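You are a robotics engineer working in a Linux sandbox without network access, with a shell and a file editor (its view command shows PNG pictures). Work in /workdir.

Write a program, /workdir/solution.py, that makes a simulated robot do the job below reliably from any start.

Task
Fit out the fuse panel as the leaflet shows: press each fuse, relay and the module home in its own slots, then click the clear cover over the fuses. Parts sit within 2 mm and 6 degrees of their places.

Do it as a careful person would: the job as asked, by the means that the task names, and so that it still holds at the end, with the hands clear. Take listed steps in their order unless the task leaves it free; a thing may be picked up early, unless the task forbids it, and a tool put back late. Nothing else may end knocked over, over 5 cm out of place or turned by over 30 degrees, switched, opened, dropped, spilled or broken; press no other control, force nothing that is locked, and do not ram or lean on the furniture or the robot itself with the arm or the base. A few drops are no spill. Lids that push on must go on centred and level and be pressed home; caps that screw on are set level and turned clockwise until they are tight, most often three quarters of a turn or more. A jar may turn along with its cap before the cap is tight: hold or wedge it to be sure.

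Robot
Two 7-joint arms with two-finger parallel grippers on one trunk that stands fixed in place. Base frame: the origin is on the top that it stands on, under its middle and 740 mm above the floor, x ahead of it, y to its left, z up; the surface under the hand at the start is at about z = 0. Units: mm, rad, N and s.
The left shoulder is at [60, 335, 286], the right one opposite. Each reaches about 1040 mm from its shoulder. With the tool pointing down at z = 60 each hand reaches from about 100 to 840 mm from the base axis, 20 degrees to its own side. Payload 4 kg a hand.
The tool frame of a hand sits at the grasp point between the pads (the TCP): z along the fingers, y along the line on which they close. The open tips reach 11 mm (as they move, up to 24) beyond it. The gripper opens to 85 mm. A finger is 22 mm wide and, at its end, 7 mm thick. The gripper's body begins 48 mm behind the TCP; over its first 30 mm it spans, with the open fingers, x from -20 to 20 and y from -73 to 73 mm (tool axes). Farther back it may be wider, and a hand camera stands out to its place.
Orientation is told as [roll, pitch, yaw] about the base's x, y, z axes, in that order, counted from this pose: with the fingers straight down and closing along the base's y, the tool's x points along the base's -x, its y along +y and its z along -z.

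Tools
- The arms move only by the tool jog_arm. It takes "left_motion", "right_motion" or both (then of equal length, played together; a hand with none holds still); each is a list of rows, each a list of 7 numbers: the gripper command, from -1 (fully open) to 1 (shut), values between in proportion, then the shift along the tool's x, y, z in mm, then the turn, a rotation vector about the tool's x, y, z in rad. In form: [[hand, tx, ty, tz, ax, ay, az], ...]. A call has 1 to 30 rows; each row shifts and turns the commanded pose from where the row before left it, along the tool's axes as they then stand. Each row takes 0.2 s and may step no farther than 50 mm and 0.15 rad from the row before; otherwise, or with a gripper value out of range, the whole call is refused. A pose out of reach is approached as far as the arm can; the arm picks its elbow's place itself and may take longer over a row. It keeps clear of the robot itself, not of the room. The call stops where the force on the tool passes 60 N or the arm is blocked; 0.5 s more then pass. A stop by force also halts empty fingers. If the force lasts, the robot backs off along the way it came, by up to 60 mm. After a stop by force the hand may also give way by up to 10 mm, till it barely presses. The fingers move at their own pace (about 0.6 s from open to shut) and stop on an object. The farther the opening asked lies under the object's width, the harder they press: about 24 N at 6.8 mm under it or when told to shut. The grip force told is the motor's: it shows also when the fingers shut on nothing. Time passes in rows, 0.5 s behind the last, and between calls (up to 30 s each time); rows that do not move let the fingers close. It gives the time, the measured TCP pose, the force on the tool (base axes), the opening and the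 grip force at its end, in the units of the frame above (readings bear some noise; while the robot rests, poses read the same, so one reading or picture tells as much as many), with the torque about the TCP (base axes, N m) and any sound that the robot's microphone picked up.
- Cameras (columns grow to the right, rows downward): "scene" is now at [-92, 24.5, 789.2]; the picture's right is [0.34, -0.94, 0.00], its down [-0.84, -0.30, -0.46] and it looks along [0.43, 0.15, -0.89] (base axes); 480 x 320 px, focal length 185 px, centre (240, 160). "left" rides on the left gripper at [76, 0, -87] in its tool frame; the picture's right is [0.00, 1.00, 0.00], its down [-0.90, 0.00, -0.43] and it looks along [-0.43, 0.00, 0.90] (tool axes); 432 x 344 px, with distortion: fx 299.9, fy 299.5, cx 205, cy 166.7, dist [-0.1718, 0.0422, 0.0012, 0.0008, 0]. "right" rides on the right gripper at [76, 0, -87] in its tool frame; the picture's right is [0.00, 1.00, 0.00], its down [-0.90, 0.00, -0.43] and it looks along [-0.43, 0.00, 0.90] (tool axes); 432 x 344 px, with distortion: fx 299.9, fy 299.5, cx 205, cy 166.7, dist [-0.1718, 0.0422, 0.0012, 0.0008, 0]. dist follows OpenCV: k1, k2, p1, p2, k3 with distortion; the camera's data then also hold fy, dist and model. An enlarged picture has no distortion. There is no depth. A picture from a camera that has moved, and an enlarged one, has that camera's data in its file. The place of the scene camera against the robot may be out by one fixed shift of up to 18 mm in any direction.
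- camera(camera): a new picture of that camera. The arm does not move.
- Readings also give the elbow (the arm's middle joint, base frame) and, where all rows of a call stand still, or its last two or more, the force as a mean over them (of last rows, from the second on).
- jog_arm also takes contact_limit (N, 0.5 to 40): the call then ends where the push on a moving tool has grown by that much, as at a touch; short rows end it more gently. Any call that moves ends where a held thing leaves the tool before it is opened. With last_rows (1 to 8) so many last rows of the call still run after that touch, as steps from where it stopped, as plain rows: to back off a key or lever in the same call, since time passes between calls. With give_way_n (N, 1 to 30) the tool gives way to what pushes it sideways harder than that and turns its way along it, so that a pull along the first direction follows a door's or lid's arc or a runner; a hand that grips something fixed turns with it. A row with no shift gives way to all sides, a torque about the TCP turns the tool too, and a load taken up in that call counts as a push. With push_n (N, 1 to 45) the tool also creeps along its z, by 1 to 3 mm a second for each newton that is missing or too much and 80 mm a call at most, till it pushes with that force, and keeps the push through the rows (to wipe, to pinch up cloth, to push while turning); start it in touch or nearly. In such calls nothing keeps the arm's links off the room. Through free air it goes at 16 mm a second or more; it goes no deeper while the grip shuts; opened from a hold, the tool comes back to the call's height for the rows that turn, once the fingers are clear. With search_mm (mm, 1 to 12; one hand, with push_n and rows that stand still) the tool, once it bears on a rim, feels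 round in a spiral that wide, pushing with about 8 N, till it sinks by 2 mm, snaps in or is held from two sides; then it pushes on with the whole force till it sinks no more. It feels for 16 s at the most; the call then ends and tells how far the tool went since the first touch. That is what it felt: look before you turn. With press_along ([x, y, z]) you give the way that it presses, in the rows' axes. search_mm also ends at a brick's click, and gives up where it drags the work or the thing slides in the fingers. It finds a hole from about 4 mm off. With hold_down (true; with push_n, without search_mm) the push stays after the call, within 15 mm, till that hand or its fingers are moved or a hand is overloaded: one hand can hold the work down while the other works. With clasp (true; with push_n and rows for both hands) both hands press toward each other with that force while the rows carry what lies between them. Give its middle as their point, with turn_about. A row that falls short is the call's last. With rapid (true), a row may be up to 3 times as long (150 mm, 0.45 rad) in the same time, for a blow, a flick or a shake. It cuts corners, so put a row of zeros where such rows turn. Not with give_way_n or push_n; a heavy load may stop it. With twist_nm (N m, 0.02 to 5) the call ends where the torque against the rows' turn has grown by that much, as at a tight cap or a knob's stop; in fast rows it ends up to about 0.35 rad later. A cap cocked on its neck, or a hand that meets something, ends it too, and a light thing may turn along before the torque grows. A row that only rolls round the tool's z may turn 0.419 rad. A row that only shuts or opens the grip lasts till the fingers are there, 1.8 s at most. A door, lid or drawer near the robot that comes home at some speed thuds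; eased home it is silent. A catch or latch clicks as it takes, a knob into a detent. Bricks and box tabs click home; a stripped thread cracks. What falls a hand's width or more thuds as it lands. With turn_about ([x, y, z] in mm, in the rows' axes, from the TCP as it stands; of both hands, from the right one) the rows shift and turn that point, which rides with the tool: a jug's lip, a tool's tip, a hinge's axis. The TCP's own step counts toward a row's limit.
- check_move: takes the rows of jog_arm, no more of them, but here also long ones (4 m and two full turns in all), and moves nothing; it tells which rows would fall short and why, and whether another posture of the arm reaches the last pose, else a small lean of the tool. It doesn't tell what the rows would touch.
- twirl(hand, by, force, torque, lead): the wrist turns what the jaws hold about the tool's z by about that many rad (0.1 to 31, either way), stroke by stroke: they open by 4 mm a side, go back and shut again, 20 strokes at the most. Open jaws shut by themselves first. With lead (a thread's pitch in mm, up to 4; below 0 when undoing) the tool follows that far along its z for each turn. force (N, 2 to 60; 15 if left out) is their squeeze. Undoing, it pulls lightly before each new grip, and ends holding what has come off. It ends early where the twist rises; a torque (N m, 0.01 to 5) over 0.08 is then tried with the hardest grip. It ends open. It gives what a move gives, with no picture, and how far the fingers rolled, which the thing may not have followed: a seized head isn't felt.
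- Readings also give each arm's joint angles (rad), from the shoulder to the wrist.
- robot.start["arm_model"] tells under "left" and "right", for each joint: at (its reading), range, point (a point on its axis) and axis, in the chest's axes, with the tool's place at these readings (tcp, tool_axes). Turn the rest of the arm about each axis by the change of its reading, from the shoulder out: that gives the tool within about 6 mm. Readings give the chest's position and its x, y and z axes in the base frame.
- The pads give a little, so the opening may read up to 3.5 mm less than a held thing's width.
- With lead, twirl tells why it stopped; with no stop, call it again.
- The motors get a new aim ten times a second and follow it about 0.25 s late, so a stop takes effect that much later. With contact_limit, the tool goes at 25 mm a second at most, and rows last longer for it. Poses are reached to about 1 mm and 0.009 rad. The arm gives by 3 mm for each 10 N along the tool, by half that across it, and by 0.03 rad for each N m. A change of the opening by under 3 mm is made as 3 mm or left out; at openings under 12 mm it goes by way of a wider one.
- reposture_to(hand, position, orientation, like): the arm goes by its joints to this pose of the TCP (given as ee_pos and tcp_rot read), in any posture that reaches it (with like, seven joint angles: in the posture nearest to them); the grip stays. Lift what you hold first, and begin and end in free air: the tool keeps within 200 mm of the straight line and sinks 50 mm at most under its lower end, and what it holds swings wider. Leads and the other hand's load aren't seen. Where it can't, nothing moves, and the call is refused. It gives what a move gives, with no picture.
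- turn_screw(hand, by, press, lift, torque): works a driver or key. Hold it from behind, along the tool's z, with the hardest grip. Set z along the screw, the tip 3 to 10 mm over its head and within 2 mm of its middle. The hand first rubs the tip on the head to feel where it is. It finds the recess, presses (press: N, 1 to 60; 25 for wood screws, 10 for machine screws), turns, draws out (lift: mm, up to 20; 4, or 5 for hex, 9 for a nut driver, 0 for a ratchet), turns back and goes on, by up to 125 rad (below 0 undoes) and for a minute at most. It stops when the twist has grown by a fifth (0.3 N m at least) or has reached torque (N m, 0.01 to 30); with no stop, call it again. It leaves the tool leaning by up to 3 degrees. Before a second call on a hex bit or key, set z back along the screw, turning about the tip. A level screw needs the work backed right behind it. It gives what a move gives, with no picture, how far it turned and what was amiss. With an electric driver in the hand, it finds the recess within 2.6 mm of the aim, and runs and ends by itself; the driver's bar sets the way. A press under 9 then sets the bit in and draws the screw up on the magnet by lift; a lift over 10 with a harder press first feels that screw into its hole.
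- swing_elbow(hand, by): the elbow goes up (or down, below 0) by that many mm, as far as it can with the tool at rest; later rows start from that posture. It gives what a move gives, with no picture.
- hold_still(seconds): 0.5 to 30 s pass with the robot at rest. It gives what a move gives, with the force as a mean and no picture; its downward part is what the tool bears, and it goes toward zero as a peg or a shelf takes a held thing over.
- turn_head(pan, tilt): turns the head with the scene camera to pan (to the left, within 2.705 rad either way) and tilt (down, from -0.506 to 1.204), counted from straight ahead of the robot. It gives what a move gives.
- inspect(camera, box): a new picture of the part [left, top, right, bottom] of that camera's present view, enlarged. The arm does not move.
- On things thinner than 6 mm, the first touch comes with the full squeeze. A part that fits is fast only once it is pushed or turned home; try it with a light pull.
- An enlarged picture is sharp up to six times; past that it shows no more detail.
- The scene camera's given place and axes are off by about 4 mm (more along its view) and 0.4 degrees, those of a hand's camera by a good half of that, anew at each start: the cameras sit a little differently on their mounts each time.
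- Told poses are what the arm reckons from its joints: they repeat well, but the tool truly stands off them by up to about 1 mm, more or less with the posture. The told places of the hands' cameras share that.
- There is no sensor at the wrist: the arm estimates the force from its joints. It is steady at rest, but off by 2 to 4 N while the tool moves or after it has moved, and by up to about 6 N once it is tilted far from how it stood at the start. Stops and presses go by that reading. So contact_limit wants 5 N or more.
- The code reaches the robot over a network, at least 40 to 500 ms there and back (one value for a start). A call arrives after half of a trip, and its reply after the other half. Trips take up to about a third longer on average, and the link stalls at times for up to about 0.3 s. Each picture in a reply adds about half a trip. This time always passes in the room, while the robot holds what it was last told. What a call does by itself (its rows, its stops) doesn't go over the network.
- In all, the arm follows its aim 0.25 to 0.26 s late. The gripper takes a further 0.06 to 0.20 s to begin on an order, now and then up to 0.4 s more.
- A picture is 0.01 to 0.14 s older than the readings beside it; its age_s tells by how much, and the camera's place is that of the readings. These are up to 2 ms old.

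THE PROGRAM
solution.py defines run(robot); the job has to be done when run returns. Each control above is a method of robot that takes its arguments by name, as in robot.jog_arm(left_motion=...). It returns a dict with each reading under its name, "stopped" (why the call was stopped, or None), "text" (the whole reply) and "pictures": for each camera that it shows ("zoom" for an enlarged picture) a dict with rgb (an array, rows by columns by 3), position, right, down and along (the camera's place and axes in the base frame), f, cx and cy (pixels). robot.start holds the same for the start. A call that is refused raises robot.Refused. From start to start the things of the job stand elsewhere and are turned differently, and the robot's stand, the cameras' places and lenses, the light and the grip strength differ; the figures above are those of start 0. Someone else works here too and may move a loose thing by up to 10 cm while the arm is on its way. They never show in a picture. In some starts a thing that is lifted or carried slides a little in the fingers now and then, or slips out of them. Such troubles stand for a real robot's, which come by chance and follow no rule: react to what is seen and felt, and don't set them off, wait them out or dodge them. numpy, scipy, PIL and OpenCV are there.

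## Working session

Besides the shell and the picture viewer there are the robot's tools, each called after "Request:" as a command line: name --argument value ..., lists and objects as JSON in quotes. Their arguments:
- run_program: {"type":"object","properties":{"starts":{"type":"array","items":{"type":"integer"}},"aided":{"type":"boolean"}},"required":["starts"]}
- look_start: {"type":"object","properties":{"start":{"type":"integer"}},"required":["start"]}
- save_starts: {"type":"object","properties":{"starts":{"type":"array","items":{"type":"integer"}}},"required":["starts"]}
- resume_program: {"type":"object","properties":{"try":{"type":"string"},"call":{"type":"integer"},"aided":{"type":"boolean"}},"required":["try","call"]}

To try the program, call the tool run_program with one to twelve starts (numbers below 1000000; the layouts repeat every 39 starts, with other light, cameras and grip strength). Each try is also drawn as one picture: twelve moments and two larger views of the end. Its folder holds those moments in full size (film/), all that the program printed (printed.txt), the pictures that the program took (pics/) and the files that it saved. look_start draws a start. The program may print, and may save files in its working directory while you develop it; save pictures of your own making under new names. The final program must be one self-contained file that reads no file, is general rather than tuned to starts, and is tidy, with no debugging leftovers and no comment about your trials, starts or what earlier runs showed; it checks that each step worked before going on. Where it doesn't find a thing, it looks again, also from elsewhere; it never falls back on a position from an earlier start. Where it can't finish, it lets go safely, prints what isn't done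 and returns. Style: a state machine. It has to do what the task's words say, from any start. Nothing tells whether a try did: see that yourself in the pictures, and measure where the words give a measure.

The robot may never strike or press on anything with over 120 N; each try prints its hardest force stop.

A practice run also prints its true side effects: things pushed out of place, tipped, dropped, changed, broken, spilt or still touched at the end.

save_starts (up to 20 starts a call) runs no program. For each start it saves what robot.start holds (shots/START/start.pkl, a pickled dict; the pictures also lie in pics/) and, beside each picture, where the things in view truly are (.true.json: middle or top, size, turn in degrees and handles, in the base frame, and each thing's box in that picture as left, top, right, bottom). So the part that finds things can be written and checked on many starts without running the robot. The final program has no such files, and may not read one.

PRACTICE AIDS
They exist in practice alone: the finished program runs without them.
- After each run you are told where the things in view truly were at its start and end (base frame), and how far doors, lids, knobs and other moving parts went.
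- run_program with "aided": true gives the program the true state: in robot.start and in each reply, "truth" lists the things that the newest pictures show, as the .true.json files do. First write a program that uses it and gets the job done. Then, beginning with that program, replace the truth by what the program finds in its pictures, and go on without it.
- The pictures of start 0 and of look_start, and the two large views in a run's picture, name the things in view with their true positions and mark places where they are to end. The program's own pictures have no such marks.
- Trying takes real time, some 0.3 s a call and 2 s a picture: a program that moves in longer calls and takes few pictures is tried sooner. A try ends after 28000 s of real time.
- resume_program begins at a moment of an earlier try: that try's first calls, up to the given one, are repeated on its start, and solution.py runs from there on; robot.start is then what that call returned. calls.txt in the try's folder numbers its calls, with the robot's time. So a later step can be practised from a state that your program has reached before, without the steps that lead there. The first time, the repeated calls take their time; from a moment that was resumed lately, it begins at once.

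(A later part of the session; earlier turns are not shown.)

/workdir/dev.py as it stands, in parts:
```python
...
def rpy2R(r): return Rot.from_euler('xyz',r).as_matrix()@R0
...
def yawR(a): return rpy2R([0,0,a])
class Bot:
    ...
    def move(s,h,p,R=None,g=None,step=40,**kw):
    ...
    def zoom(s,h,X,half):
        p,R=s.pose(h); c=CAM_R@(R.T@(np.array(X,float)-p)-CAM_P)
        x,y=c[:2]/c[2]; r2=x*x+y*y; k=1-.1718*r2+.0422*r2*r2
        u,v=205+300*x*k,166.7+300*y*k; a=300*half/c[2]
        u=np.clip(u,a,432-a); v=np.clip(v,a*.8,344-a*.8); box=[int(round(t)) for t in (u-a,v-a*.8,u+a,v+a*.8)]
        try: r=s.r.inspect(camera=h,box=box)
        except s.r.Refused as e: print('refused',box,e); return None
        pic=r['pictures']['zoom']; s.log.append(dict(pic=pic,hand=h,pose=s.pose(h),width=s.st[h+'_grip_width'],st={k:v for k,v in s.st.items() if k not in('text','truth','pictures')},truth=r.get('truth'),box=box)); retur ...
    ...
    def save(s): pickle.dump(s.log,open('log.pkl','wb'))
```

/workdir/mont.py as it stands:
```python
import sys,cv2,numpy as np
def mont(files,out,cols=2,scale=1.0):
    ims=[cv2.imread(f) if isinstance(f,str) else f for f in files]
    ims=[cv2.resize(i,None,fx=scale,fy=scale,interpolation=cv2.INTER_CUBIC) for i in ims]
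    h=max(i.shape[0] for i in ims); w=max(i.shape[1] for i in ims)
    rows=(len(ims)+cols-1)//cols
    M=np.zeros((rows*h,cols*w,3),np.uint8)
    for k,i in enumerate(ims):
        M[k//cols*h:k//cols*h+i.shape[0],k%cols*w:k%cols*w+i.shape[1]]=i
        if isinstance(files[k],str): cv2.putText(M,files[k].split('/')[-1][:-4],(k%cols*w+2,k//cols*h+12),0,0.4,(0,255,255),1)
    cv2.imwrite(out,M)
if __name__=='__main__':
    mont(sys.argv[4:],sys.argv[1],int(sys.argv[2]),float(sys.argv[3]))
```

View /workdir/v/a.png

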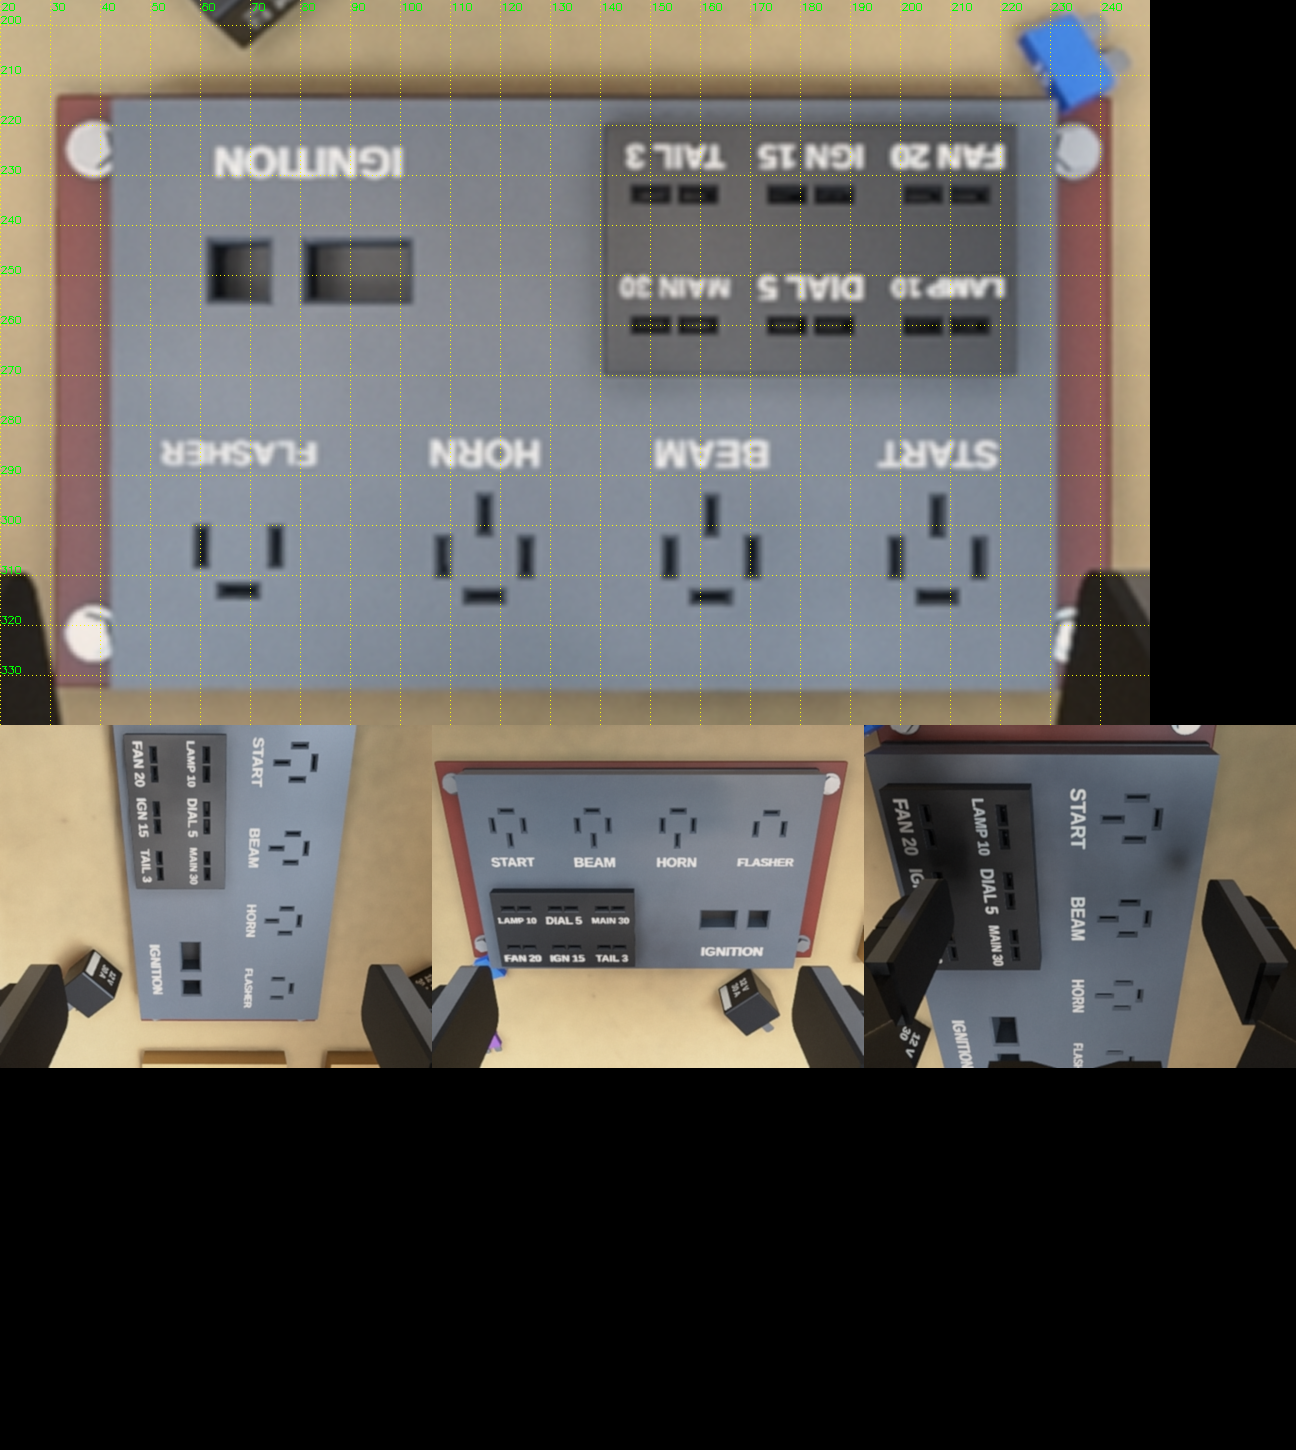

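```bash
cd /workdir; python3 - <<'E'
from dev import *
np.set_printoptions(precision=3,suppress=True,linewidth=200)
for s in range(0,12):
    st=pickle.load(open(f'shots/{s}/start.pkl','rb'))
    o=[]
    for h in('left','right'):
        p=st['pictures'][h]; R=rpy2R(st[h+'_tcp_rot'])
        o.append(f"{np.round(R.T@(p['position']-st[h+'_ee_pos']),1)} {R.T@p['along']} f{p['f']} {p['cx']} {p['cy']} {p['rgb'].shape[:2]}")
    p=st['pictures']['scene']
    print(s,o[0],st['pictures']['left'].get('dist')[:2],'| same' if o[0][-30:]==o[1][-30:] else '| '+o[1],'|',p['position'],p['f'],p['rgb'].shape[:2])
E
cat > solution.py <<'E'
import sys,os,time; sys.path.insert(0,'/workdir')
from dev import *
def run(robot):
    b=Bot(robot); b.verbose=False
    b.move('right',[380,-300,300],yawR(-1.5))
    b.move('left',[380,300,300],yawR(-1.57))
    b.move('left',[260,230,200],yawR(-1.57))
    b.zoom('left',[30,0,60],170)
    b.move('right',[330,-60,230],yawR(-3.1))
    b.zoom('right',[30,0,60],130)
    b.move('right',[330,-200,200],yawR(-2.4))
    b.zoom('right',[60,-335,60],150)
    b.move('right',[380,-300,300],yawR(-1.5))
    for X,h in (([415,49,14],30),([449,-54,12],48),([450,175,15],32),([423,109,2],17),([375,315,18],62)):
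        hand='left' if X[1]>100 else 'right'
        if hand=='left': b.move('right',[380,-300,300],yawR(-1.5))
        for az in (-3.1,-2.2,-1.2,-.3):
            R=yawR(az if hand=='right' or X[1]>300 else az); P=np.array(X)+[0,0,75]
            if X[0]>420: P[2]+=20; P[0]-=25
            b.move(hand,P,R); b.zoom(hand,X,h)
        b.move(hand,[380,300 if hand=='left' else -300,250],yawR(-1.57))
    b.save()
E
```

```text
0 [ 76.   -0.5 -87.1] [-0.431  0.     0.902] f299.9 205.0 166.7 (344, 432) [-0.172  0.042] | same | [-92.   24.5 789.2] 185.2 (320, 480)
1 [ 75.1  -0.3 -87.6] [-0.431  0.001  0.902] f299.9 205.0 166.7 (344, 432) [-0.172  0.042] | same | [-104.    36.1  784.6] 229.3 (320, 480)
2 [ 75.7   0.6 -87.2] [-0.43  -0.     0.903] f299.9 205.0 166.7 (344, 432) [-0.172  0.042] | same | [-116.6   57.6  789. ] 235.0 (320, 480)
3 [ 76.4  -0.3 -87. ] [-0.431 -0.     0.902] f299.9 205.0 166.7 (344, 432) [-0.172  0.042] | same | [-113.5   55.3  789.2] 247.9 (320, 480)
4 [ 75.6   0.4 -87.4] [-0.431  0.001  0.902] f299.9 205.0 166.7 (344, 432) [-0.172  0.042] | same | [-98.7  14.  782. ] 245.5 (320, 480)
5 [ 75.    0.3 -87.1] [-0.429 -0.001  0.903] f299.9 205.0 166.7 (344, 432) [-0.172  0.042] | same | [-100.2   19.5  782.1] 226.2 (320, 480)
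6 [ 75.5  -0.8 -87.3] [-0.429  0.     0.903] f299.9 205.0 166.7 (344, 432) [-0.172  0.042] | same | [-92.8  37.6 793.4] 234.9 (320, 480)
7 [ 76.3   0.3 -86.5] [-0.431 -0.     0.902] f299.9 205.0 166.7 (344, 432) [-0.172  0.042] | same | [-98.8 -14.4 782.1] 246.1 (320, 480)
8 [ 75.6   0.6 -87.1] [-0.43  -0.     0.903] f299.9 205.0 166.7 (344, 432) [-0.172  0.042] | same | [-99.6  20.6 782.7] 247.0 (320, 480)
9 [ 75.1  -0.2 -87.6] [-0.429  0.001  0.903] f299.9 205.0 166.7 (344, 432) [-0.172  0.042] | same | [-87.9  20.7 791.5] 236.4 (320, 480)
10 [ 75.2   0.1 -87.4] [-0.429  0.001  0.903] f299.9 205.0 166.7 (344, 432) [-0.172  0.042] | same | [-90.4   5.6 787.2] 193.7 (320, 480)
11 [ 75.5   0.3 -87.3] [-0.43   0.001  0.903] f299.9 205.0 166.7 (344, 432) [-0.172  0.042] | same | [-97.4  52.3 797.9] 213.6 (320, 480)
```

Request:
run_program --starts '[0]' --aided true

```text
start 0: the program ran to its end; ended at 78 s after 57 calls; force stops 0; side effects: none; picture: runs/008_start0/film.png
truly, at the start (base frame, mm): red fuse middle [446.0, 232.0, 2.0], turned -110.0 degrees; orange fuse middle [389.0, 449.0, 2.0], turned 73.0 degrees; green fuse middle [323.0, 419.0, 2.0], turned -74.0 degrees; yellow fuse middle [423.0, 109.0, 2.0], turned 114.0 degrees; black relay middle [415.0, 49.0, 14.0], turned -55.0 degrees; blue relay middle [318.0, -171.0, 14.0], turned -49.0 degrees; black relay middle [177.0, 62.0, 14.0], turned -139.0 degrees; flasher relay middle [450.0, 175.0, 15.0], turned -73.0 degrees; ignition module middle [449.0, -54.0, 12.0], turned -87.0 degrees; fuse cover middle [375.0, 315.0, 18.0], turned -84.0 degrees; ignition holder middle [377.0, -52.0, 7.0], turned -90.0 degrees; fuse panel leaflet middle [599.0, 131.0, 133.0],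 turned -88.0 degrees; relay holder middle [264.0, -62.0, 7.0], turned -90.0 degrees; input shaft middle [442.0, -325.0, 59.0], turned -90.0 degrees; red banded input gear middle [312.0, -252.0, 10.0], turned -90.0 degrees; yellow banded input gear middle [357.0, -317.0, 10.0], turned -90.0 degrees
truly, at the end (base frame, mm): red fuse middle [446.0, 232.0, 2.0], turned -110.0 degrees; orange fuse middle [389.0, 449.0, 2.0], turned 73.0 degrees; green fuse middle [323.0, 419.0, 2.0], turned -74.0 degrees; yellow fuse middle [423.0, 109.0, 2.0], turned 114.0 degrees; black relay middle [415.0, 49.0, 14.0], turned -55.0 degrees; blue relay middle [318.0, -171.0, 14.0], turned -49.0 degrees; black relay middle [177.0, 62.0, 14.0], turned -139.0 degrees; flasher relay middle [450.0, 175.0, 15.0], turned -73.0 degrees; ignition module middle [449.0, -54.0, 12.0], turned -87.0 degrees; fuse cover middle [375.0, 315.0, 18.0], turned -84.0 degrees; input shaft middle [442.0, -325.0, 59.0], turned -90.0 degrees; output shaft middle [442.0, -379.0, 59.0], turned -90.0 degrees; fuse holder middle [268.0, 333.0, 7.0], turned -90.0 degrees; yellow banded input gear middle [357.0, -317.0, 10.0], turned -90.0 degrees; shaft block middle [442.0, -352.0, 12.0], turned -90.0 degrees; red banded input gear middle [312.0, -252.0, 10.0], turned -90.0 degrees
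```

```bash
cd /workdir; python3 mont.py v/a.png 5 0.95 $(ls runs/008_start0/pics/*zoom*.png); python3 - <<'E'
from dev import *
np.set_printoptions(precision=4,suppress=True,linewidth=200)
L=pickle.load(open('runs/008_start0/log.pkl','rb'))
for h in('left','right'):
    A=np.array([np.r_[l['pose'][1].T@(l['pic']['position']-l['pose'][0]),l['pose'][1].T@l['pic']['along'],l['pose'][1].T@l['pic']['right']] for l in L if l['hand']==h])
    print(h,A.mean(0),A.std(0))
E
```

```text
left [ 75.4695  -0.211  -87.2066  -0.4297  -0.0006   0.9029  -0.0014   1.       0.    ] [0.4219 0.4134 0.2233 0.0007 0.0008 0.0004 0.0007 0.     0.0008]
right [ 75.7978  -0.0675 -86.4343  -0.4302  -0.0008   0.9027  -0.0009   1.       0.0005] [0.1692 0.3356 0.2176 0.0006 0.0011 0.0003 0.0011 0.     0.0012]
```

View /workdir/v/a.png

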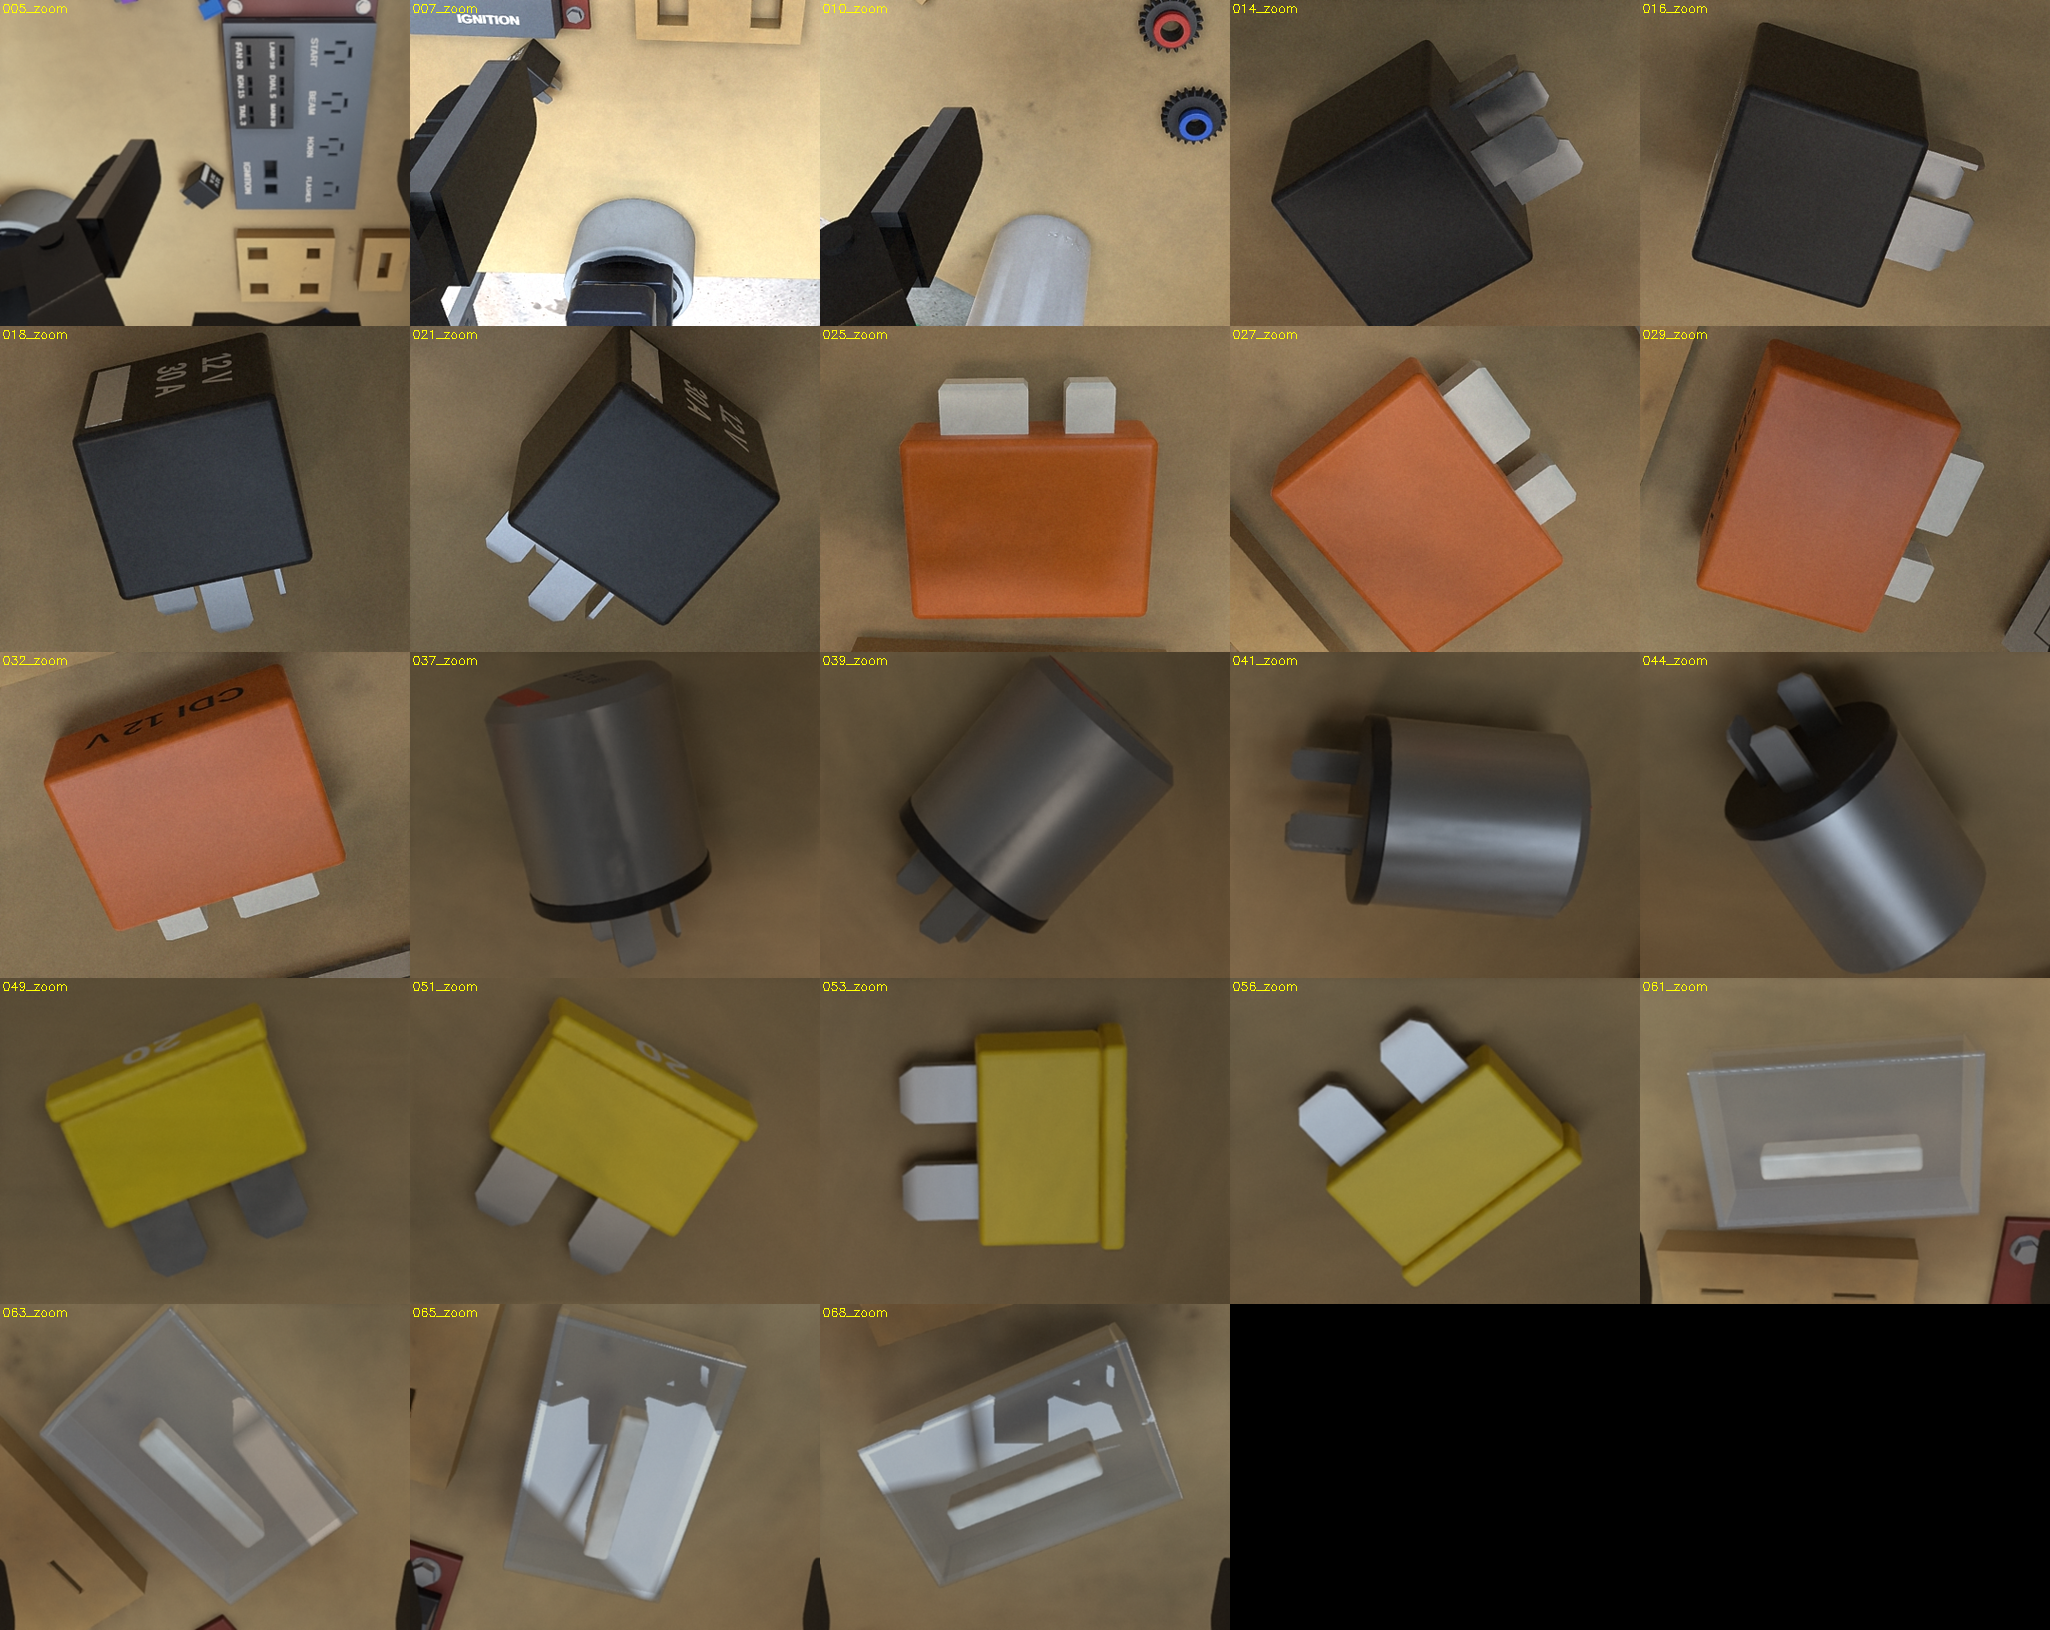

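```bash
cd /workdir; mkdir -p src
cat > src/10_math.py <<'E'
"""Fits out the fuse panel.

The parts lie on their sides. One hand picks a part up from above and offers it to the other, which takes it by its
top, plugs it in and presses it home. Every pose comes from fitting a solid model of the thing to picture edges.
Poses are 4 x 4 matrices; lengths are in mm, angles in rad.
"""
import itertools

import cv2
import numpy as np
from scipy.spatial.transform import Rotation

PI = np.pi
X, Y, Z = np.eye(3)


# ---------------------------------------------------------------------------------------------------------- poses

def pose(place=(0, 0, 0), axes=None):
    matrix = np.eye(4)
    matrix[:3, 3] = place
    if axes is not None:
        matrix[:3, :3] = axes
    return matrix


def shift(x=0.0, y=0.0, z=0.0):
    return pose((x, y, z))


def turn(axis, angle):
    return pose(axes=Rotation.from_rotvec(np.asarray(axis, float) * angle).as_matrix())


def frame(place, x_axis, z_axis):
    """The pose with this z axis whose x axis comes nearest to the given one."""
    z_axis = unit(z_axis)
    y_axis = unit(np.cross(z_axis, x_axis))
    return pose(place, np.column_stack([np.cross(y_axis, z_axis), y_axis, z_axis]))


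def inverse(matrix):
    return pose(-matrix[:3, :3].T @ matrix[:3, 3], matrix[:3, :3].T)


def apply(matrix, points):
    return np.asarray(points, float) @ matrix[:3, :3].T + matrix[:3, 3]


def rotvec(axes):
    return Rotation.from_matrix(axes[:3, :3]).as_rotvec()


def length(vectors):
    return np.linalg.norm(vectors, axis=-1)


def unit(vectors):
    vectors = np.asarray(vectors, float)
    return vectors / np.maximum(length(vectors), 1e-9)[..., None]


def wrap(angle):
    return (angle + PI) % (2 * PI) - PI


def apart(a, b, point=(0, 0, 0)):
    """How far a point of a body lies apart in two poses, and the angle between them."""
    return length(apply(a, point) - apply(b, point)), length(rotvec(a[:3, :3].T @ b[:3, :3]))
E
cat > src/20_shape.py <<'E'


# --------------------------------------------------------------------------------------------------- solid models

class Shape:
    """Convex solids and flat marks, with sample points along all their edges."""

    def __init__(self, spacing):
        self.spacing = spacing
        self.samples = np.zeros((0, 16))
        self.planes = np.zeros((0, 4))
        self.first_plane = []
        self.corners = np.zeros((0, 3))

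    def edge(self, a, b, normal_a, normal_b, radius=0.0, smooth=False, weight=1.0, key=False):
        span = length(b - a)
        count = max(1, int((span - 2 * radius) / self.spacing + 0.51))
        along = radius + (np.arange(count) + 0.5) / count * (span - 2 * radius)
        weight *= min(1.0, span / self.spacing)
        rest = np.r_[(b - a) / span, normal_a, normal_b, radius, smooth, weight, key]
        rows = np.column_stack([a + along[:, None] * (b - a) / span, np.tile(rest, (count, 1))])
        self.samples = np.vstack([self.samples, rows])

    def solid(self, low, high, smooth=False, **style):
        """The hull of two matching rings of corners; a smooth one shows its side edges only as an outline."""
        low, high = np.asarray(low, float), np.asarray(high, float)
        middle = (low.mean(0) + high.mean(0)) / 2
        lid = np.cross(low[1] - low[0], low[2] - low[1])
        normals = unit(np.vstack([np.cross(np.roll(low, -1, 0) - low, high - low), lid, lid]))
        anchors = np.vstack([low, low[0], high[0]])
        normals *= np.sign(((anchors - middle) * normals).sum(1))[:, None]
        self.first_plane.append(len(self.planes))
        self.planes = np.vstack([self.planes, np.column_stack([normals, (anchors * normals).sum(1)])])
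        self.corners = np.vstack([self.corners, low, high])
        for i in range(len(low)):
            j = (i + 1) % len(low)
            self.edge(low[i], low[j], normals[i], normals[-2], **style)
            self.edge(high[i], high[j], normals[i], normals[-1], **style)
            self.edge(low[j], high[j], normals[i], normals[j], smooth=smooth, **style)
        return self

    def box(self, size_x, size_y, bottom, top, x=0.0, y=0.0, **style):
        return self.solid(rectangle(size_x, size_y, bottom, x, y), rectangle(size_x, size_y, top, x, y), **style)

    def cone(self, low_radius, high_radius, bottom, top, x=0.0, y=0.0, **style):
        angles = np.arange(28) * 2 * PI / 28
        ring = np.column_stack([np.cos(angles), np.sin(angles), 0 * angles])
        return self.solid(ring * low_radius + (x, y, bottom), ring * high_radius + (x, y, top), smooth=True, **style)

    def blade(self, x, y, across, width, reach, thickness, bevel):
        """A flat contact that points down from z = 0 and is wide along `across`."""
        half = width / 2
        outline = [(-half, 0), (-half, bevel - reach), (bevel - half, -reach),
                   (half - bevel, -reach), (half, bevel - reach), (half, 0)]
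        ring = np.array([(x, y, 0) + across * side + Z * depth for side, depth in outline])
        offset = np.cross(across, Z) * thickness / 2
        return self.solid(ring - offset, ring + offset, key=True)

    def mark(self, size_x, size_y, z, x=0.0, y=0.0, **style):
        ring = rectangle(size_x, size_y, z, x, y)
        for i in range(4):
            self.edge(ring[i - 1], ring[i], Z, Z, **style)
        return self

    @property
    def middle(self):
        return (self.corners.min(0) + self.corners.max(0)) / 2

    def hides(self, points, eye, margin=0.0):
        """Which points are hidden from the eye by the solids, grown by the margin."""
        slope = unit(eye - points) @ self.planes[:, :3].T
        slope[np.abs(slope) < 1e-9] = 1e-9
        reach = (self.planes[:, 3] + margin - 0.02 - points @ self.planes[:, :3].T) / slope
        enter = np.maximum.reduceat(np.where(slope < 0, reach, 0), self.first_plane, axis=1)
        leave = np.minimum.reduceat(np.where(slope > 0, reach, 1e6), self.first_plane, axis=1)
        return (leave - np.maximum(enter, 0) > 0.01).any(1)

    def clearance(self, points):
        """About how far each point lies outside the solids (below 0: inside)."""
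        heights = points @ self.planes[:, :3].T - self.planes[:, 3]
        return np.maximum.reduceat(heights, self.first_plane, axis=1).min(1)

    def seen_from(self, eye):
        """Points, directions, weights and key flags of the edge samples that show from the eye."""
        rows = self.samples[(self.samples[:, 14] > 0)]
        sight = eye - rows[:, :3]
        faces = ((sight * rows[:, 6:9]).sum(1) > 0).astype(int) + ((sight * rows[:, 9:12]).sum(1) > 0)
        keep = (faces == 1) | ((faces == 2) & (rows[:, 13] == 0))
        keep[keep] = ~self.hides(rows[keep, :3], eye)
        rows, sight, outline = rows[keep], sight[keep], faces[keep] == 1
        outward = rows[:, 6:9] + rows[:, 9:12]
        bend = (rows[:, 6:9] * rows[:, 9:12]).sum(1, keepdims=True)
        sideways = unit(np.cross(rows[:, 3:6], sight))
        sideways *= np.sign((sideways * outward).sum(1))[:, None]
        bulge = np.where(outline[:, None], sideways, unit(outward)) - outward / (1 + bend)
        crease = np.where(outline | (bend[:, 0] > 0.999), 1.0, 0.35)
        return rows[:, :3] + rows[:, 12:13] * bulge, rows[:, 3:6], rows[:, 14] * crease, rows[:, 15] > 0


def rectangle(size_x, size_y, z, x=0.0, y=0.0):
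    return np.array([(x + i * size_x / 2, y + j * size_y / 2, z) for i, j in ((-1, -1), (1, -1), (1, 1), (-1, 1))])
E
cat > src/30_fit.py <<'E'


# --------------------------------------------------------------------------------------- fitting models to pictures

class View:
    """An undistorted picture with its camera's pose and the things known to stand in front of it."""

    def __init__(self, picture, camera, blockers=()):
        self.rgb = np.ascontiguousarray(picture["rgb"])
        self.focal = picture["f"]
        self.centre = np.array([picture["cx"], picture["cy"]]) - 0.5
        self.camera = camera
        self.blockers = list(blockers)
        self.size = np.array(self.rgb.shape[1::-1])
        red, green, blue = np.moveaxis(np.log(self.rgb.astype(np.float32) + 18), 2, 0)
        self.tones = np.dstack([(red + green + blue) / 3, 1.2 * (red - green), 1.2 * (blue - (red + green) / 2)])
        self.blurs = {}

    @property
    def eye(self):
        return self.camera[:3, 3]

    def blurred(self, sigma):
        if sigma not in self.blurs:
            self.blurs[sigma] = cv2.GaussianBlur(self.tones, (0, 0), sigma)
        return self.blurs[sigma]

    def project(self, points):
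        local = (np.asarray(points, float) - self.eye) @ self.camera[:3, :3]
        return self.centre + self.focal * local[..., :2] / np.maximum(local[..., 2:], 1)

    def pixel_size(self, points):
        return (points - self.eye) @ self.camera[:3, 2] / self.focal

    def on_level(self, pixels, height):
        """Where the rays through these pixels meet a horizontal plane."""
        slopes = (np.asarray(pixels, float) - self.centre) / self.focal
        rays = np.concatenate([slopes, np.ones_like(slopes[..., :1])], -1) @ self.camera[:3, :3].T
        return self.eye + rays * (height - self.eye[2]) / np.minimum(rays[..., 2:], -1e-3)

    def shows(self, points, border=3):
        pixels = self.project(points)
        clear = ((pixels > border) & (pixels < self.size - 1 - border)).all(1)
        for shape, where in self.blockers:
            back = inverse(where)
            clear &= ~shape.hides(apply(back, points), apply(back, self.eye), 0.8)
        return clear

    def edges_of(self, shape, where):
        """Points, pixels, pixel normals, weights and key flags of a model's visible edge samples."""
        points, along, weights, keys = shape.seen_from(apply(inverse(where), self.eye))
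        points = apply(where, points)
        clear = self.shows(points)
        points, along = points[clear], along[clear] @ where[:3, :3].T
        pixels = self.project(points)
        run = self.project(points + 0.1 * along) - pixels
        weights = weights[clear] * np.minimum(1, length(run) * 10 * self.pixel_size(points))
        return points, pixels, unit(run[:, ::-1] * (1, -1)), weights, keys[clear]

    def find_edges(self, pixels, normals, reach):
        """For each sample the offset along its normal to the likeliest edge within reach, and its strength (0 to 1)."""
        sigma = 1.2 if reach < 9 else 2.0
        steps = np.arange(-int(reach) - 3, int(reach) + 4)
        across = pixels[:, None] + steps[:, None] * normals[:, None]
        along = normals[:, None, ::-1] * (1, -1)
        lanes = [cv2.remap(self.blurred(sigma), (across + along * side).astype(np.float32), None, cv2.INTER_LINEAR,
                           borderMode=cv2.BORDER_REPLICATE) for side in (-2, 0, 2)]
        profile = sum(lanes) / 3
        slope = length(profile[:, 2:] - profile[:, :-2])
        skew = length(lanes[2] - lanes[0])[:, 2:-2] / 2
        before, peak, after = slope[:, :-2], slope[:, 1:-1], slope[:, 2:]
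        height = np.maximum(peak - 0.7 * skew, 0) * sigma / 1.2
        strength = height ** 2 / (height ** 2 + 0.035 ** 2) * ((peak >= before) & (peak > after))
        merit = strength * (height + 1e-6) ** 0.25 * np.exp(-0.5 * (steps[2:-2] / (0.6 * reach)) ** 2)
        best = np.arange(len(pixels)), merit.argmax(1)
        curve = np.maximum(2 * peak[best] - before[best] - after[best], 1e-6)
        return steps[2:-2][best[1]] + np.clip((after[best] - before[best]) / (2 * curve), -0.5, 0.5), strength[best]


class Fit:
    """A fitted pose, with the share of all edges, and of the contacts' edges, that the pictures bear out."""

    def __init__(self, shape, views, where):
        self.pose = where
        hits, weights, keys = [np.zeros(0)], [np.zeros(0)], [np.zeros(0, bool)]
        for view in views:
            points, pixels, normals, weight, key = view.edges_of(shape, where)
            if len(points):
                slack = max(1.0, 0.22 / view.pixel_size(points).mean())
                offsets, strengths = view.find_edges(pixels, normals, 2 * slack)
                hits.append(strengths * np.exp(-0.5 * (offsets / slack) ** 2))
                weights.append(weight)
                keys.append(key)
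        hits, weights, keys = np.concatenate(hits), np.concatenate(weights), np.concatenate(keys)
        self.score = hits @ weights / (weights.sum() + 3)
        self.key_score = hits[keys] @ weights[keys] / (weights[keys].sum() + 1)
        self.merit = self.score + 0.5 * self.key_score


def refine(shape, views, guess, spread, reach=2.0, prior=None):
    """Pulls a model onto the edges within `reach` mm. `spread` tells how far it may stray from the prior pose:
    three shifts and three turns, along the axes of the views' frame."""
    prior = guess if prior is None else prior
    where, stiffness = guess, 1 / np.asarray(spread, float) ** 2
    for span in (reach, reach, reach / 2, reach / 4, 0.0):
        matches = []
        for view in views:
            points, pixels, normals, weights, _ = view.edges_of(shape, where)
            if len(points) < 4:
                continue
            size = view.pixel_size(points).mean()
            pixel_span = max(span / size, 0.35 / size, 2.5)
            offsets, strengths = view.find_edges(pixels, normals, pixel_span)
            targets = pixels + offsets[:, None] * normals
            planes = np.column_stack([normals, -((targets - view.centre) * normals).sum(1) / view.focal])
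            weights = weights * strengths * min(1, 40 / weights.sum()) / max(0.1, 0.5 * size) ** 2
            matches.append((apply(inverse(where), points), unit(planes) @ view.camera[:3, :3].T,
                            np.tile(view.eye, (len(points), 1)), weights, np.full(len(points), pixel_span * size)))
        if not matches:
            break
        local, planes, eyes, weights, spans = (np.concatenate(column) for column in zip(*matches))
        for tightness in (0.6, 0.4, 0.3):
            points, pivot = apply(where, local), apply(where, shape.middle)
            misses = ((points - eyes) * planes).sum(1)
            trust = weights / (1 + (misses / (tightness * spans)) ** 2) ** 2
            slopes = np.hstack([planes, np.cross(points - pivot, planes)])
            strayed = np.r_[pivot - apply(prior, shape.middle), rotvec(where[:3, :3] @ prior[:3, :3].T)]
            step = -np.linalg.solve(slopes.T * trust @ slopes + np.diag(stiffness),
                                    slopes.T @ (trust * misses) + stiffness * strayed)
            where = pose(pivot + step[:3]) @ turn(step[3:], 1) @ pose(-pivot) @ where
    return Fit(shape, views, where)


def edge_maps(view, shrink, border):
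    """Edge strength in eight directions, on a smaller copy of the picture with an empty border."""
    small = cv2.resize(view.blurred(1.2), None, fx=shrink, fy=shrink, interpolation=cv2.INTER_AREA)
    by_x, by_y = (cv2.Sobel(small, cv2.CV_32F, i, 1 - i) / 8 for i in (1, 0))
    xx, xy, yy = (by_x * by_x).sum(2), (by_x * by_y).sum(2), (by_y * by_y).sum(2)
    maps = []
    for angle in np.arange(8) * PI / 8:
        across = np.maximum(xx * np.cos(angle) ** 2 + xy * np.sin(2 * angle) + yy * np.sin(angle) ** 2, 0)
        height = np.maximum(np.sqrt(across) - 1.3 * np.sqrt(np.maximum(xx + yy - across, 0)), 0)
        strength = cv2.GaussianBlur((height / (height + 0.035)).astype(np.float32), (0, 0), 0.9)
        maps.append(np.pad(strength, border))
    return np.array(maps)


def search(shape, views, guesses, radius, spread, slide=Z, keep=6):
    """Slides each guessed pose by up to `radius` across the plane normal to `slide`, and refines the best ones."""
    view, grain = views[0], length(np.ptp(shape.corners, axis=0)) / 70
    size = view.pixel_size(apply(guesses[0], shape.middle))
    shrink = min(1.0, size / grain)
    border = int(radius * shrink / size) + 2
    maps = edge_maps(view, shrink, border)
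    moves = np.array([move for move in itertools.product(range(1 - border, border), repeat=2)
                      if np.hypot(*move) < border])
    ranked = []
    for guess in guesses:
        _, pixels, normals, weights, _ = view.edges_of(shape, guess)
        if weights.sum() < 8:
            continue
        cells = np.round((pixels + 0.5) * shrink - 0.5).astype(int) + border
        sectors = np.round(np.arctan2(normals[:, 1], normals[:, 0]) * 8 / PI).astype(int) % 8
        index = (sectors * maps.shape[1] + cells[:, 1]) * maps.shape[2] + cells[:, 0]
        scores = weights @ maps.take(index[:, None] + moves @ (1, maps.shape[2]), mode="clip") / weights.sum()
        middle = apply(guess, shape.middle)
        ray = view.camera[:3, :3] @ np.r_[(view.project(middle) + moves[scores.argmax()] / shrink - view.centre)
                                          / view.focal, 1]
        landed = view.eye + ray * ((middle - view.eye) @ slide) / (ray @ slide)
        ranked.append((scores.max(), pose(landed - middle) @ guess))
    ranked.sort(key=lambda entry: -entry[0])
    fits = [refine(shape, views, guess, spread, 3 * grain) for _, guess in ranked[:keep]]
    return sorted(fits, key=lambda fit: -fit.merit) or [Fit(shape, [], guesses[0])]
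E
cat > build.sh <<'E'
#!/bin/bash
cd /workdir; cat src/*.py > core.py
E
chmod +x build.sh; ./build.sh
cat > vis.py <<'E'
from core import *
import pickle
from mont import mont
np.set_printoptions(precision=2,suppress=True,linewidth=200)
def told(p): return frame(p['position'],p['right'],p['along'])
def overlay(view,items,scale=1.5,text=''):
    im=cv2.resize(view.rgb[...,::-1],None,fx=scale,fy=scale,interpolation=cv2.INTER_CUBIC)
    for shape,w in items:
        P,px,n,wt,k=view.edges_of(shape,w)
        for p,q,ww in zip(px,n,wt):
            c=(p+.5)*scale-.5; t=np.array([q[1],-q[0]])*1.5
            cv2.line(im,tuple(np.round((c-t)*16).astype(int)),tuple(np.round((c+t)*16).astype(int)),(0,255,0) if ww>.4 else (255,0,255),1,cv2.LINE_AA,4)
    cv2.putText(im,text,(3,14),0,.45,(0,255,255),1)
    return im
def bundle(make,par,free,views,poses,spread,iters=4,reach=1.0,verbose=True):
    """dims + per-view pose; make(par)->Shape"""
    par=dict(par); priors=list(poses); poses=list(poses)
    for it in range(iters):
        S=make(par); Sd=[make({**par,k:par[k]+1e-3}) for k in free]
        nf=len(free); H=np.eye(nf)/3.**2; g=np.zeros(nf); sc=[]
        for i,v in enumerate(views):
            f=refine(S,[v],poses[i],spread,reach,priors[i]); poses[i]=w=f.pose; sc.append(f.score)
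            P,px,n,wt,_=v.edges_of(S,w); size=v.pixel_size(P).mean(); span=max(3,reach*(1 if it<iters-2 else .4)/size)
            off,st=v.find_edges(px,n,span)
            pl=unit(np.column_stack([n,-((px+off[:,None]*n-v.centre)*n).sum(1)/v.focal]))@v.camera[:3,:3].T
            r=((P-v.eye)*pl).sum(1); W=wt*st/(1+(r/(.5*span*size))**2)**2/max(.1,size)**2
            L=apply(inverse(w),P); idx=((L[:,None]-S.samples[None,:,:3])**2).sum(2).argmin(1)
            J=np.column_stack([(((s.samples[idx,:3]-S.samples[idx,:3])*1e3@w[:3,:3].T)*pl).sum(1) if len(s.samples)==len(S.samples) else 0*r for s in Sd])
            Jp=np.hstack([pl,np.cross(P-apply(w,S.middle),pl)])
            A=Jp.T*W@Jp+np.diag(1/np.array(spread)**2); B=Jp.T*W@J
            strayed=np.r_[apply(w,S.middle)-apply(priors[i],S.middle),rotvec(w[:3,:3]@priors[i][:3,:3].T)]
            H+=J.T*W@J-B.T@np.linalg.solve(A,B); g+=J.T@(W*r)-B.T@np.linalg.solve(A,Jp.T@(W*r)+strayed/np.array(spread)**2)
        d=-np.linalg.solve(H,g)
        for k,x in zip(free,d): par[k]+=x
    if verbose: print({k:(round(float(par[k]),2),round(float(s),2)) for k,s in zip(free,np.sqrt(np.diag(np.linalg.inv(H))))},np.round(sc,2))
    return par,poses
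E
cat > t1.py <<'E'
from vis import *
import time
L=pickle.load(open('runs/008_start0/log.pkl','rb')); K=pickle.load(open('runs/004_start0/log.pkl','rb'))
V=[View(l['pic'],told(l['pic'])) for l in L]
def relay(p):
    s=Shape(1.6).box(28,28,0,p['h'],radius=.8)
    for x,y,a in((p['sx'],p['sy'],X),(p['sx'],-p['sy'],X),(p['nx'],0,X),(p['fx'],0,Y)): s.blade(x,y,a,p['w'],p['l'],.8,p['b'])
    return s
def module(p):
    s=Shape(2.5).box(p['t'],58,0,p['h'],radius=1.5)
    return s.box(p['pt'],p['bw'],-p['l'],0,y=p['by'],key=True,radius=.5).box(p['pt'],p['sw'],-p['l'],0,y=p['sy'],key=True,radius=.5)
def flasher(p):
    s=Shape(1.6).cone(15.5,15.5,0,p['b']).cone(p['r'],p['r'],p['b'],p['h1']).cone(p['r'],p['r2'],p['h1'],p['h'])
    for x,y,a in((p['sx'],p['sy'],X),(p['sx'],-p['sy'],X),(p['fx'],0,Y)): s.blade(x,y,a,6.3,p['l'],.8,1.2)
    return s
def fuse(p):
    s=Shape(.9).box(p['t'],p['w'],0,p['h1'],radius=.4).box(p['t2'],19.1,p['h1'],p['h'],radius=.4)
    for y in(-p['y'],p['y']): s.blade(0,y,Y,p['bw'],p['l'],.65,p['b'])
    return s
def cover(p): return Shape(3).box(p['t'],88,0,p['h']).box(p['rt'],p['rw'],p['h'],p['H'],x=p['rx'],radius=1.)
def lying(S,c,rolls,h):
    return [pose([c[0],c[1],h])@turn(Z,a)@turn(Y,PI/2)@turn(Z,r)@pose(-S.middle) for a in np.arange(36)*PI/18 for r in rolls]
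out=[]
for nm,mk,par,vs,c,rolls in(
 ('relay',relay,dict(h=26,sx=0,sy=8.4,nx=-8.4,fx=8,w=6.3,l=11,b=1.2),V[3:7],(415,49,14),np.arange(4)*PI/2),
 ('module',module,dict(t=24,h=44,pt=10,bw=19.5,by=9.7,sw=10.5,sy=-14.1,l=11),V[7:11],(449,-54,12),(0,PI)),
 ('flasher',flasher,dict(b=3,r=15,h1=32,r2=13.5,h=34,sx=-2,sy=7.5,fx=7,l=11),V[11:15],(450,175,15),np.arange(12)*PI/6),
 ('fuse',fuse,dict(t=4,w=18.3,h1=10.3,h=12.3,t2=5.1,y=4.65,bw=5.2,l=6.5,b=1.2),V[15:19],(423,109,2),(0,)),
 ('cover',cover,dict(t=56,h=24,rt=7,rw=46,H=35,rx=0),V[19:23],(375,315,18),None)):
    S=mk(par); G=lying(S,c,rolls,c[2]) if rolls is not None else [pose([c[0],c[1],0])@turn(Z,a) for a in np.arange(18)*PI/18]
    t=time.time(); F=[search(S,[v],G,8,[9,9,1.5,.05,.05,1] if nm!='flasher' else [9,9,1.5,.3,.3,1]) for v in vs]
    print(nm,round(time.time()-t,1),[(apply(f[0].pose,S.middle),round(f[0].score,2),round(f[0].key_score,2)) for f in F])
    par,W=bundle(mk,par,list(par),vs,[f[0].pose for f in F],[9,9,3,.05,.05,1],6,1.0 if nm!='cover' else 2)
    out+=[overlay(v,[(mk(par),w)],1.1) for v,w in zip(vs,W)]
mont(out,'v/a.png',4)
E
python3 t1.py 2>&1 | sed 's/np.float64//g; s/array//g'
```

```text
relay 0.5 [(([413.95,  49.55,  14.07]), (0.78), (0.76)), (([414.47,  48.33,  14.06]), (0.73), (0.66)), (([415.3 ,  48.46,  14.69]), (0.82), (0.86)), (([415.9 ,  48.99,  14.81]), (0.84), (0.82))]
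{'h': (26.05, 0.04), 'sx': (-0.02, 0.03), 'sy': (8.7, 0.06), 'nx': (-8.56, 0.05), 'fx': (7.99, 0.04), 'w': (6.39, 0.04), 'l': (10.97, 0.04), 'b': (1.13, 0.06)} [0.82 0.77 0.84 0.85]
module 0.3 [(([448.16, -54.18,  12.12]), (0.73), (0.59)), (([448.73, -55.45,  12.31]), (0.7), (0.45)), (([449.42, -55.21,  12.93]), (0.77), (0.52)), (([450.44, -54.56,  11.67]), (0.79), (0.53))]
{'t': (24.01, 0.2), 'h': (43.94, 0.05), 'pt': (10.28, 0.28), 'bw': (20.45, 0.11), 'by': (10.15, 0.07), 'sw': (11.48, 0.12), 'sy': (-14.19, 0.07), 'l': (11.21, 0.06)} [0.82 0.79 0.78 0.86]
flasher 1.5 [(([448.13, 176.05,  12.53]), (0.68), (0.78)), (([448.57, 174.57,  12.74]), (0.73), (0.7)), (([449.21, 173.61,  13.17]), (0.69), (0.64)), (([450.96, 173.92,  12.82]), (0.66), (0.71))]
{'b': (2.96, 0.04), 'r': (15.28, 0.04), 'h1': (32.57, 0.08), 'r2': (13.11, 0.09), 'h': (34.59, 0.09), 'sx': (-1.97, 0.04), 'sy': (7.79, 0.08), 'fx': (7.2, 0.05), 'l': (11.27, 0.05)} [0.73 0.78 0.74 0.74]
fuse 0.3 [(([421.25, 109.86,   1.09]), (0.91), (0.9)), (([420.99, 108.95,   1.84]), (0.92), (0.88)), (([421.63, 107.76,   1.72]), (0.85), (0.91)), (([422.38, 107.76,   2.03]), (0.91), (0.91))]
{'t': (4.58, 0.08), 'w': (18.29, 0.06), 'h1': (10.21, 0.04), 'h': (12.29, 0.04), 't2': (5.63, 0.13), 'y': (4.64, 0.02), 'bw': (5.21, 0.03), 'l': (6.58, 0.03), 'b': (1.1, 0.04)} [0.92 0.93 0.87 0.91]
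cover 0.2 [(([373.08, 315.6 ,  13.52]), (0.56), (0.0)), (([371.27, 312.93,  10.55]), (0.48), (0.0)), (([374.89, 312.52,  12.94]), (0.62), (0.0)), (([376.52, 313.19,  13.17]), (0.7), (0.0))]
{'t': (55.61, 0.08), 'h': (22.66, 0.34), 'rt': (8.08, 0.08), 'rw': (48.02, 0.19), 'H': (34.65, 0.43), 'rx': (0.09, 0.07)} [0.7  0.64 0.76 0.73]
```

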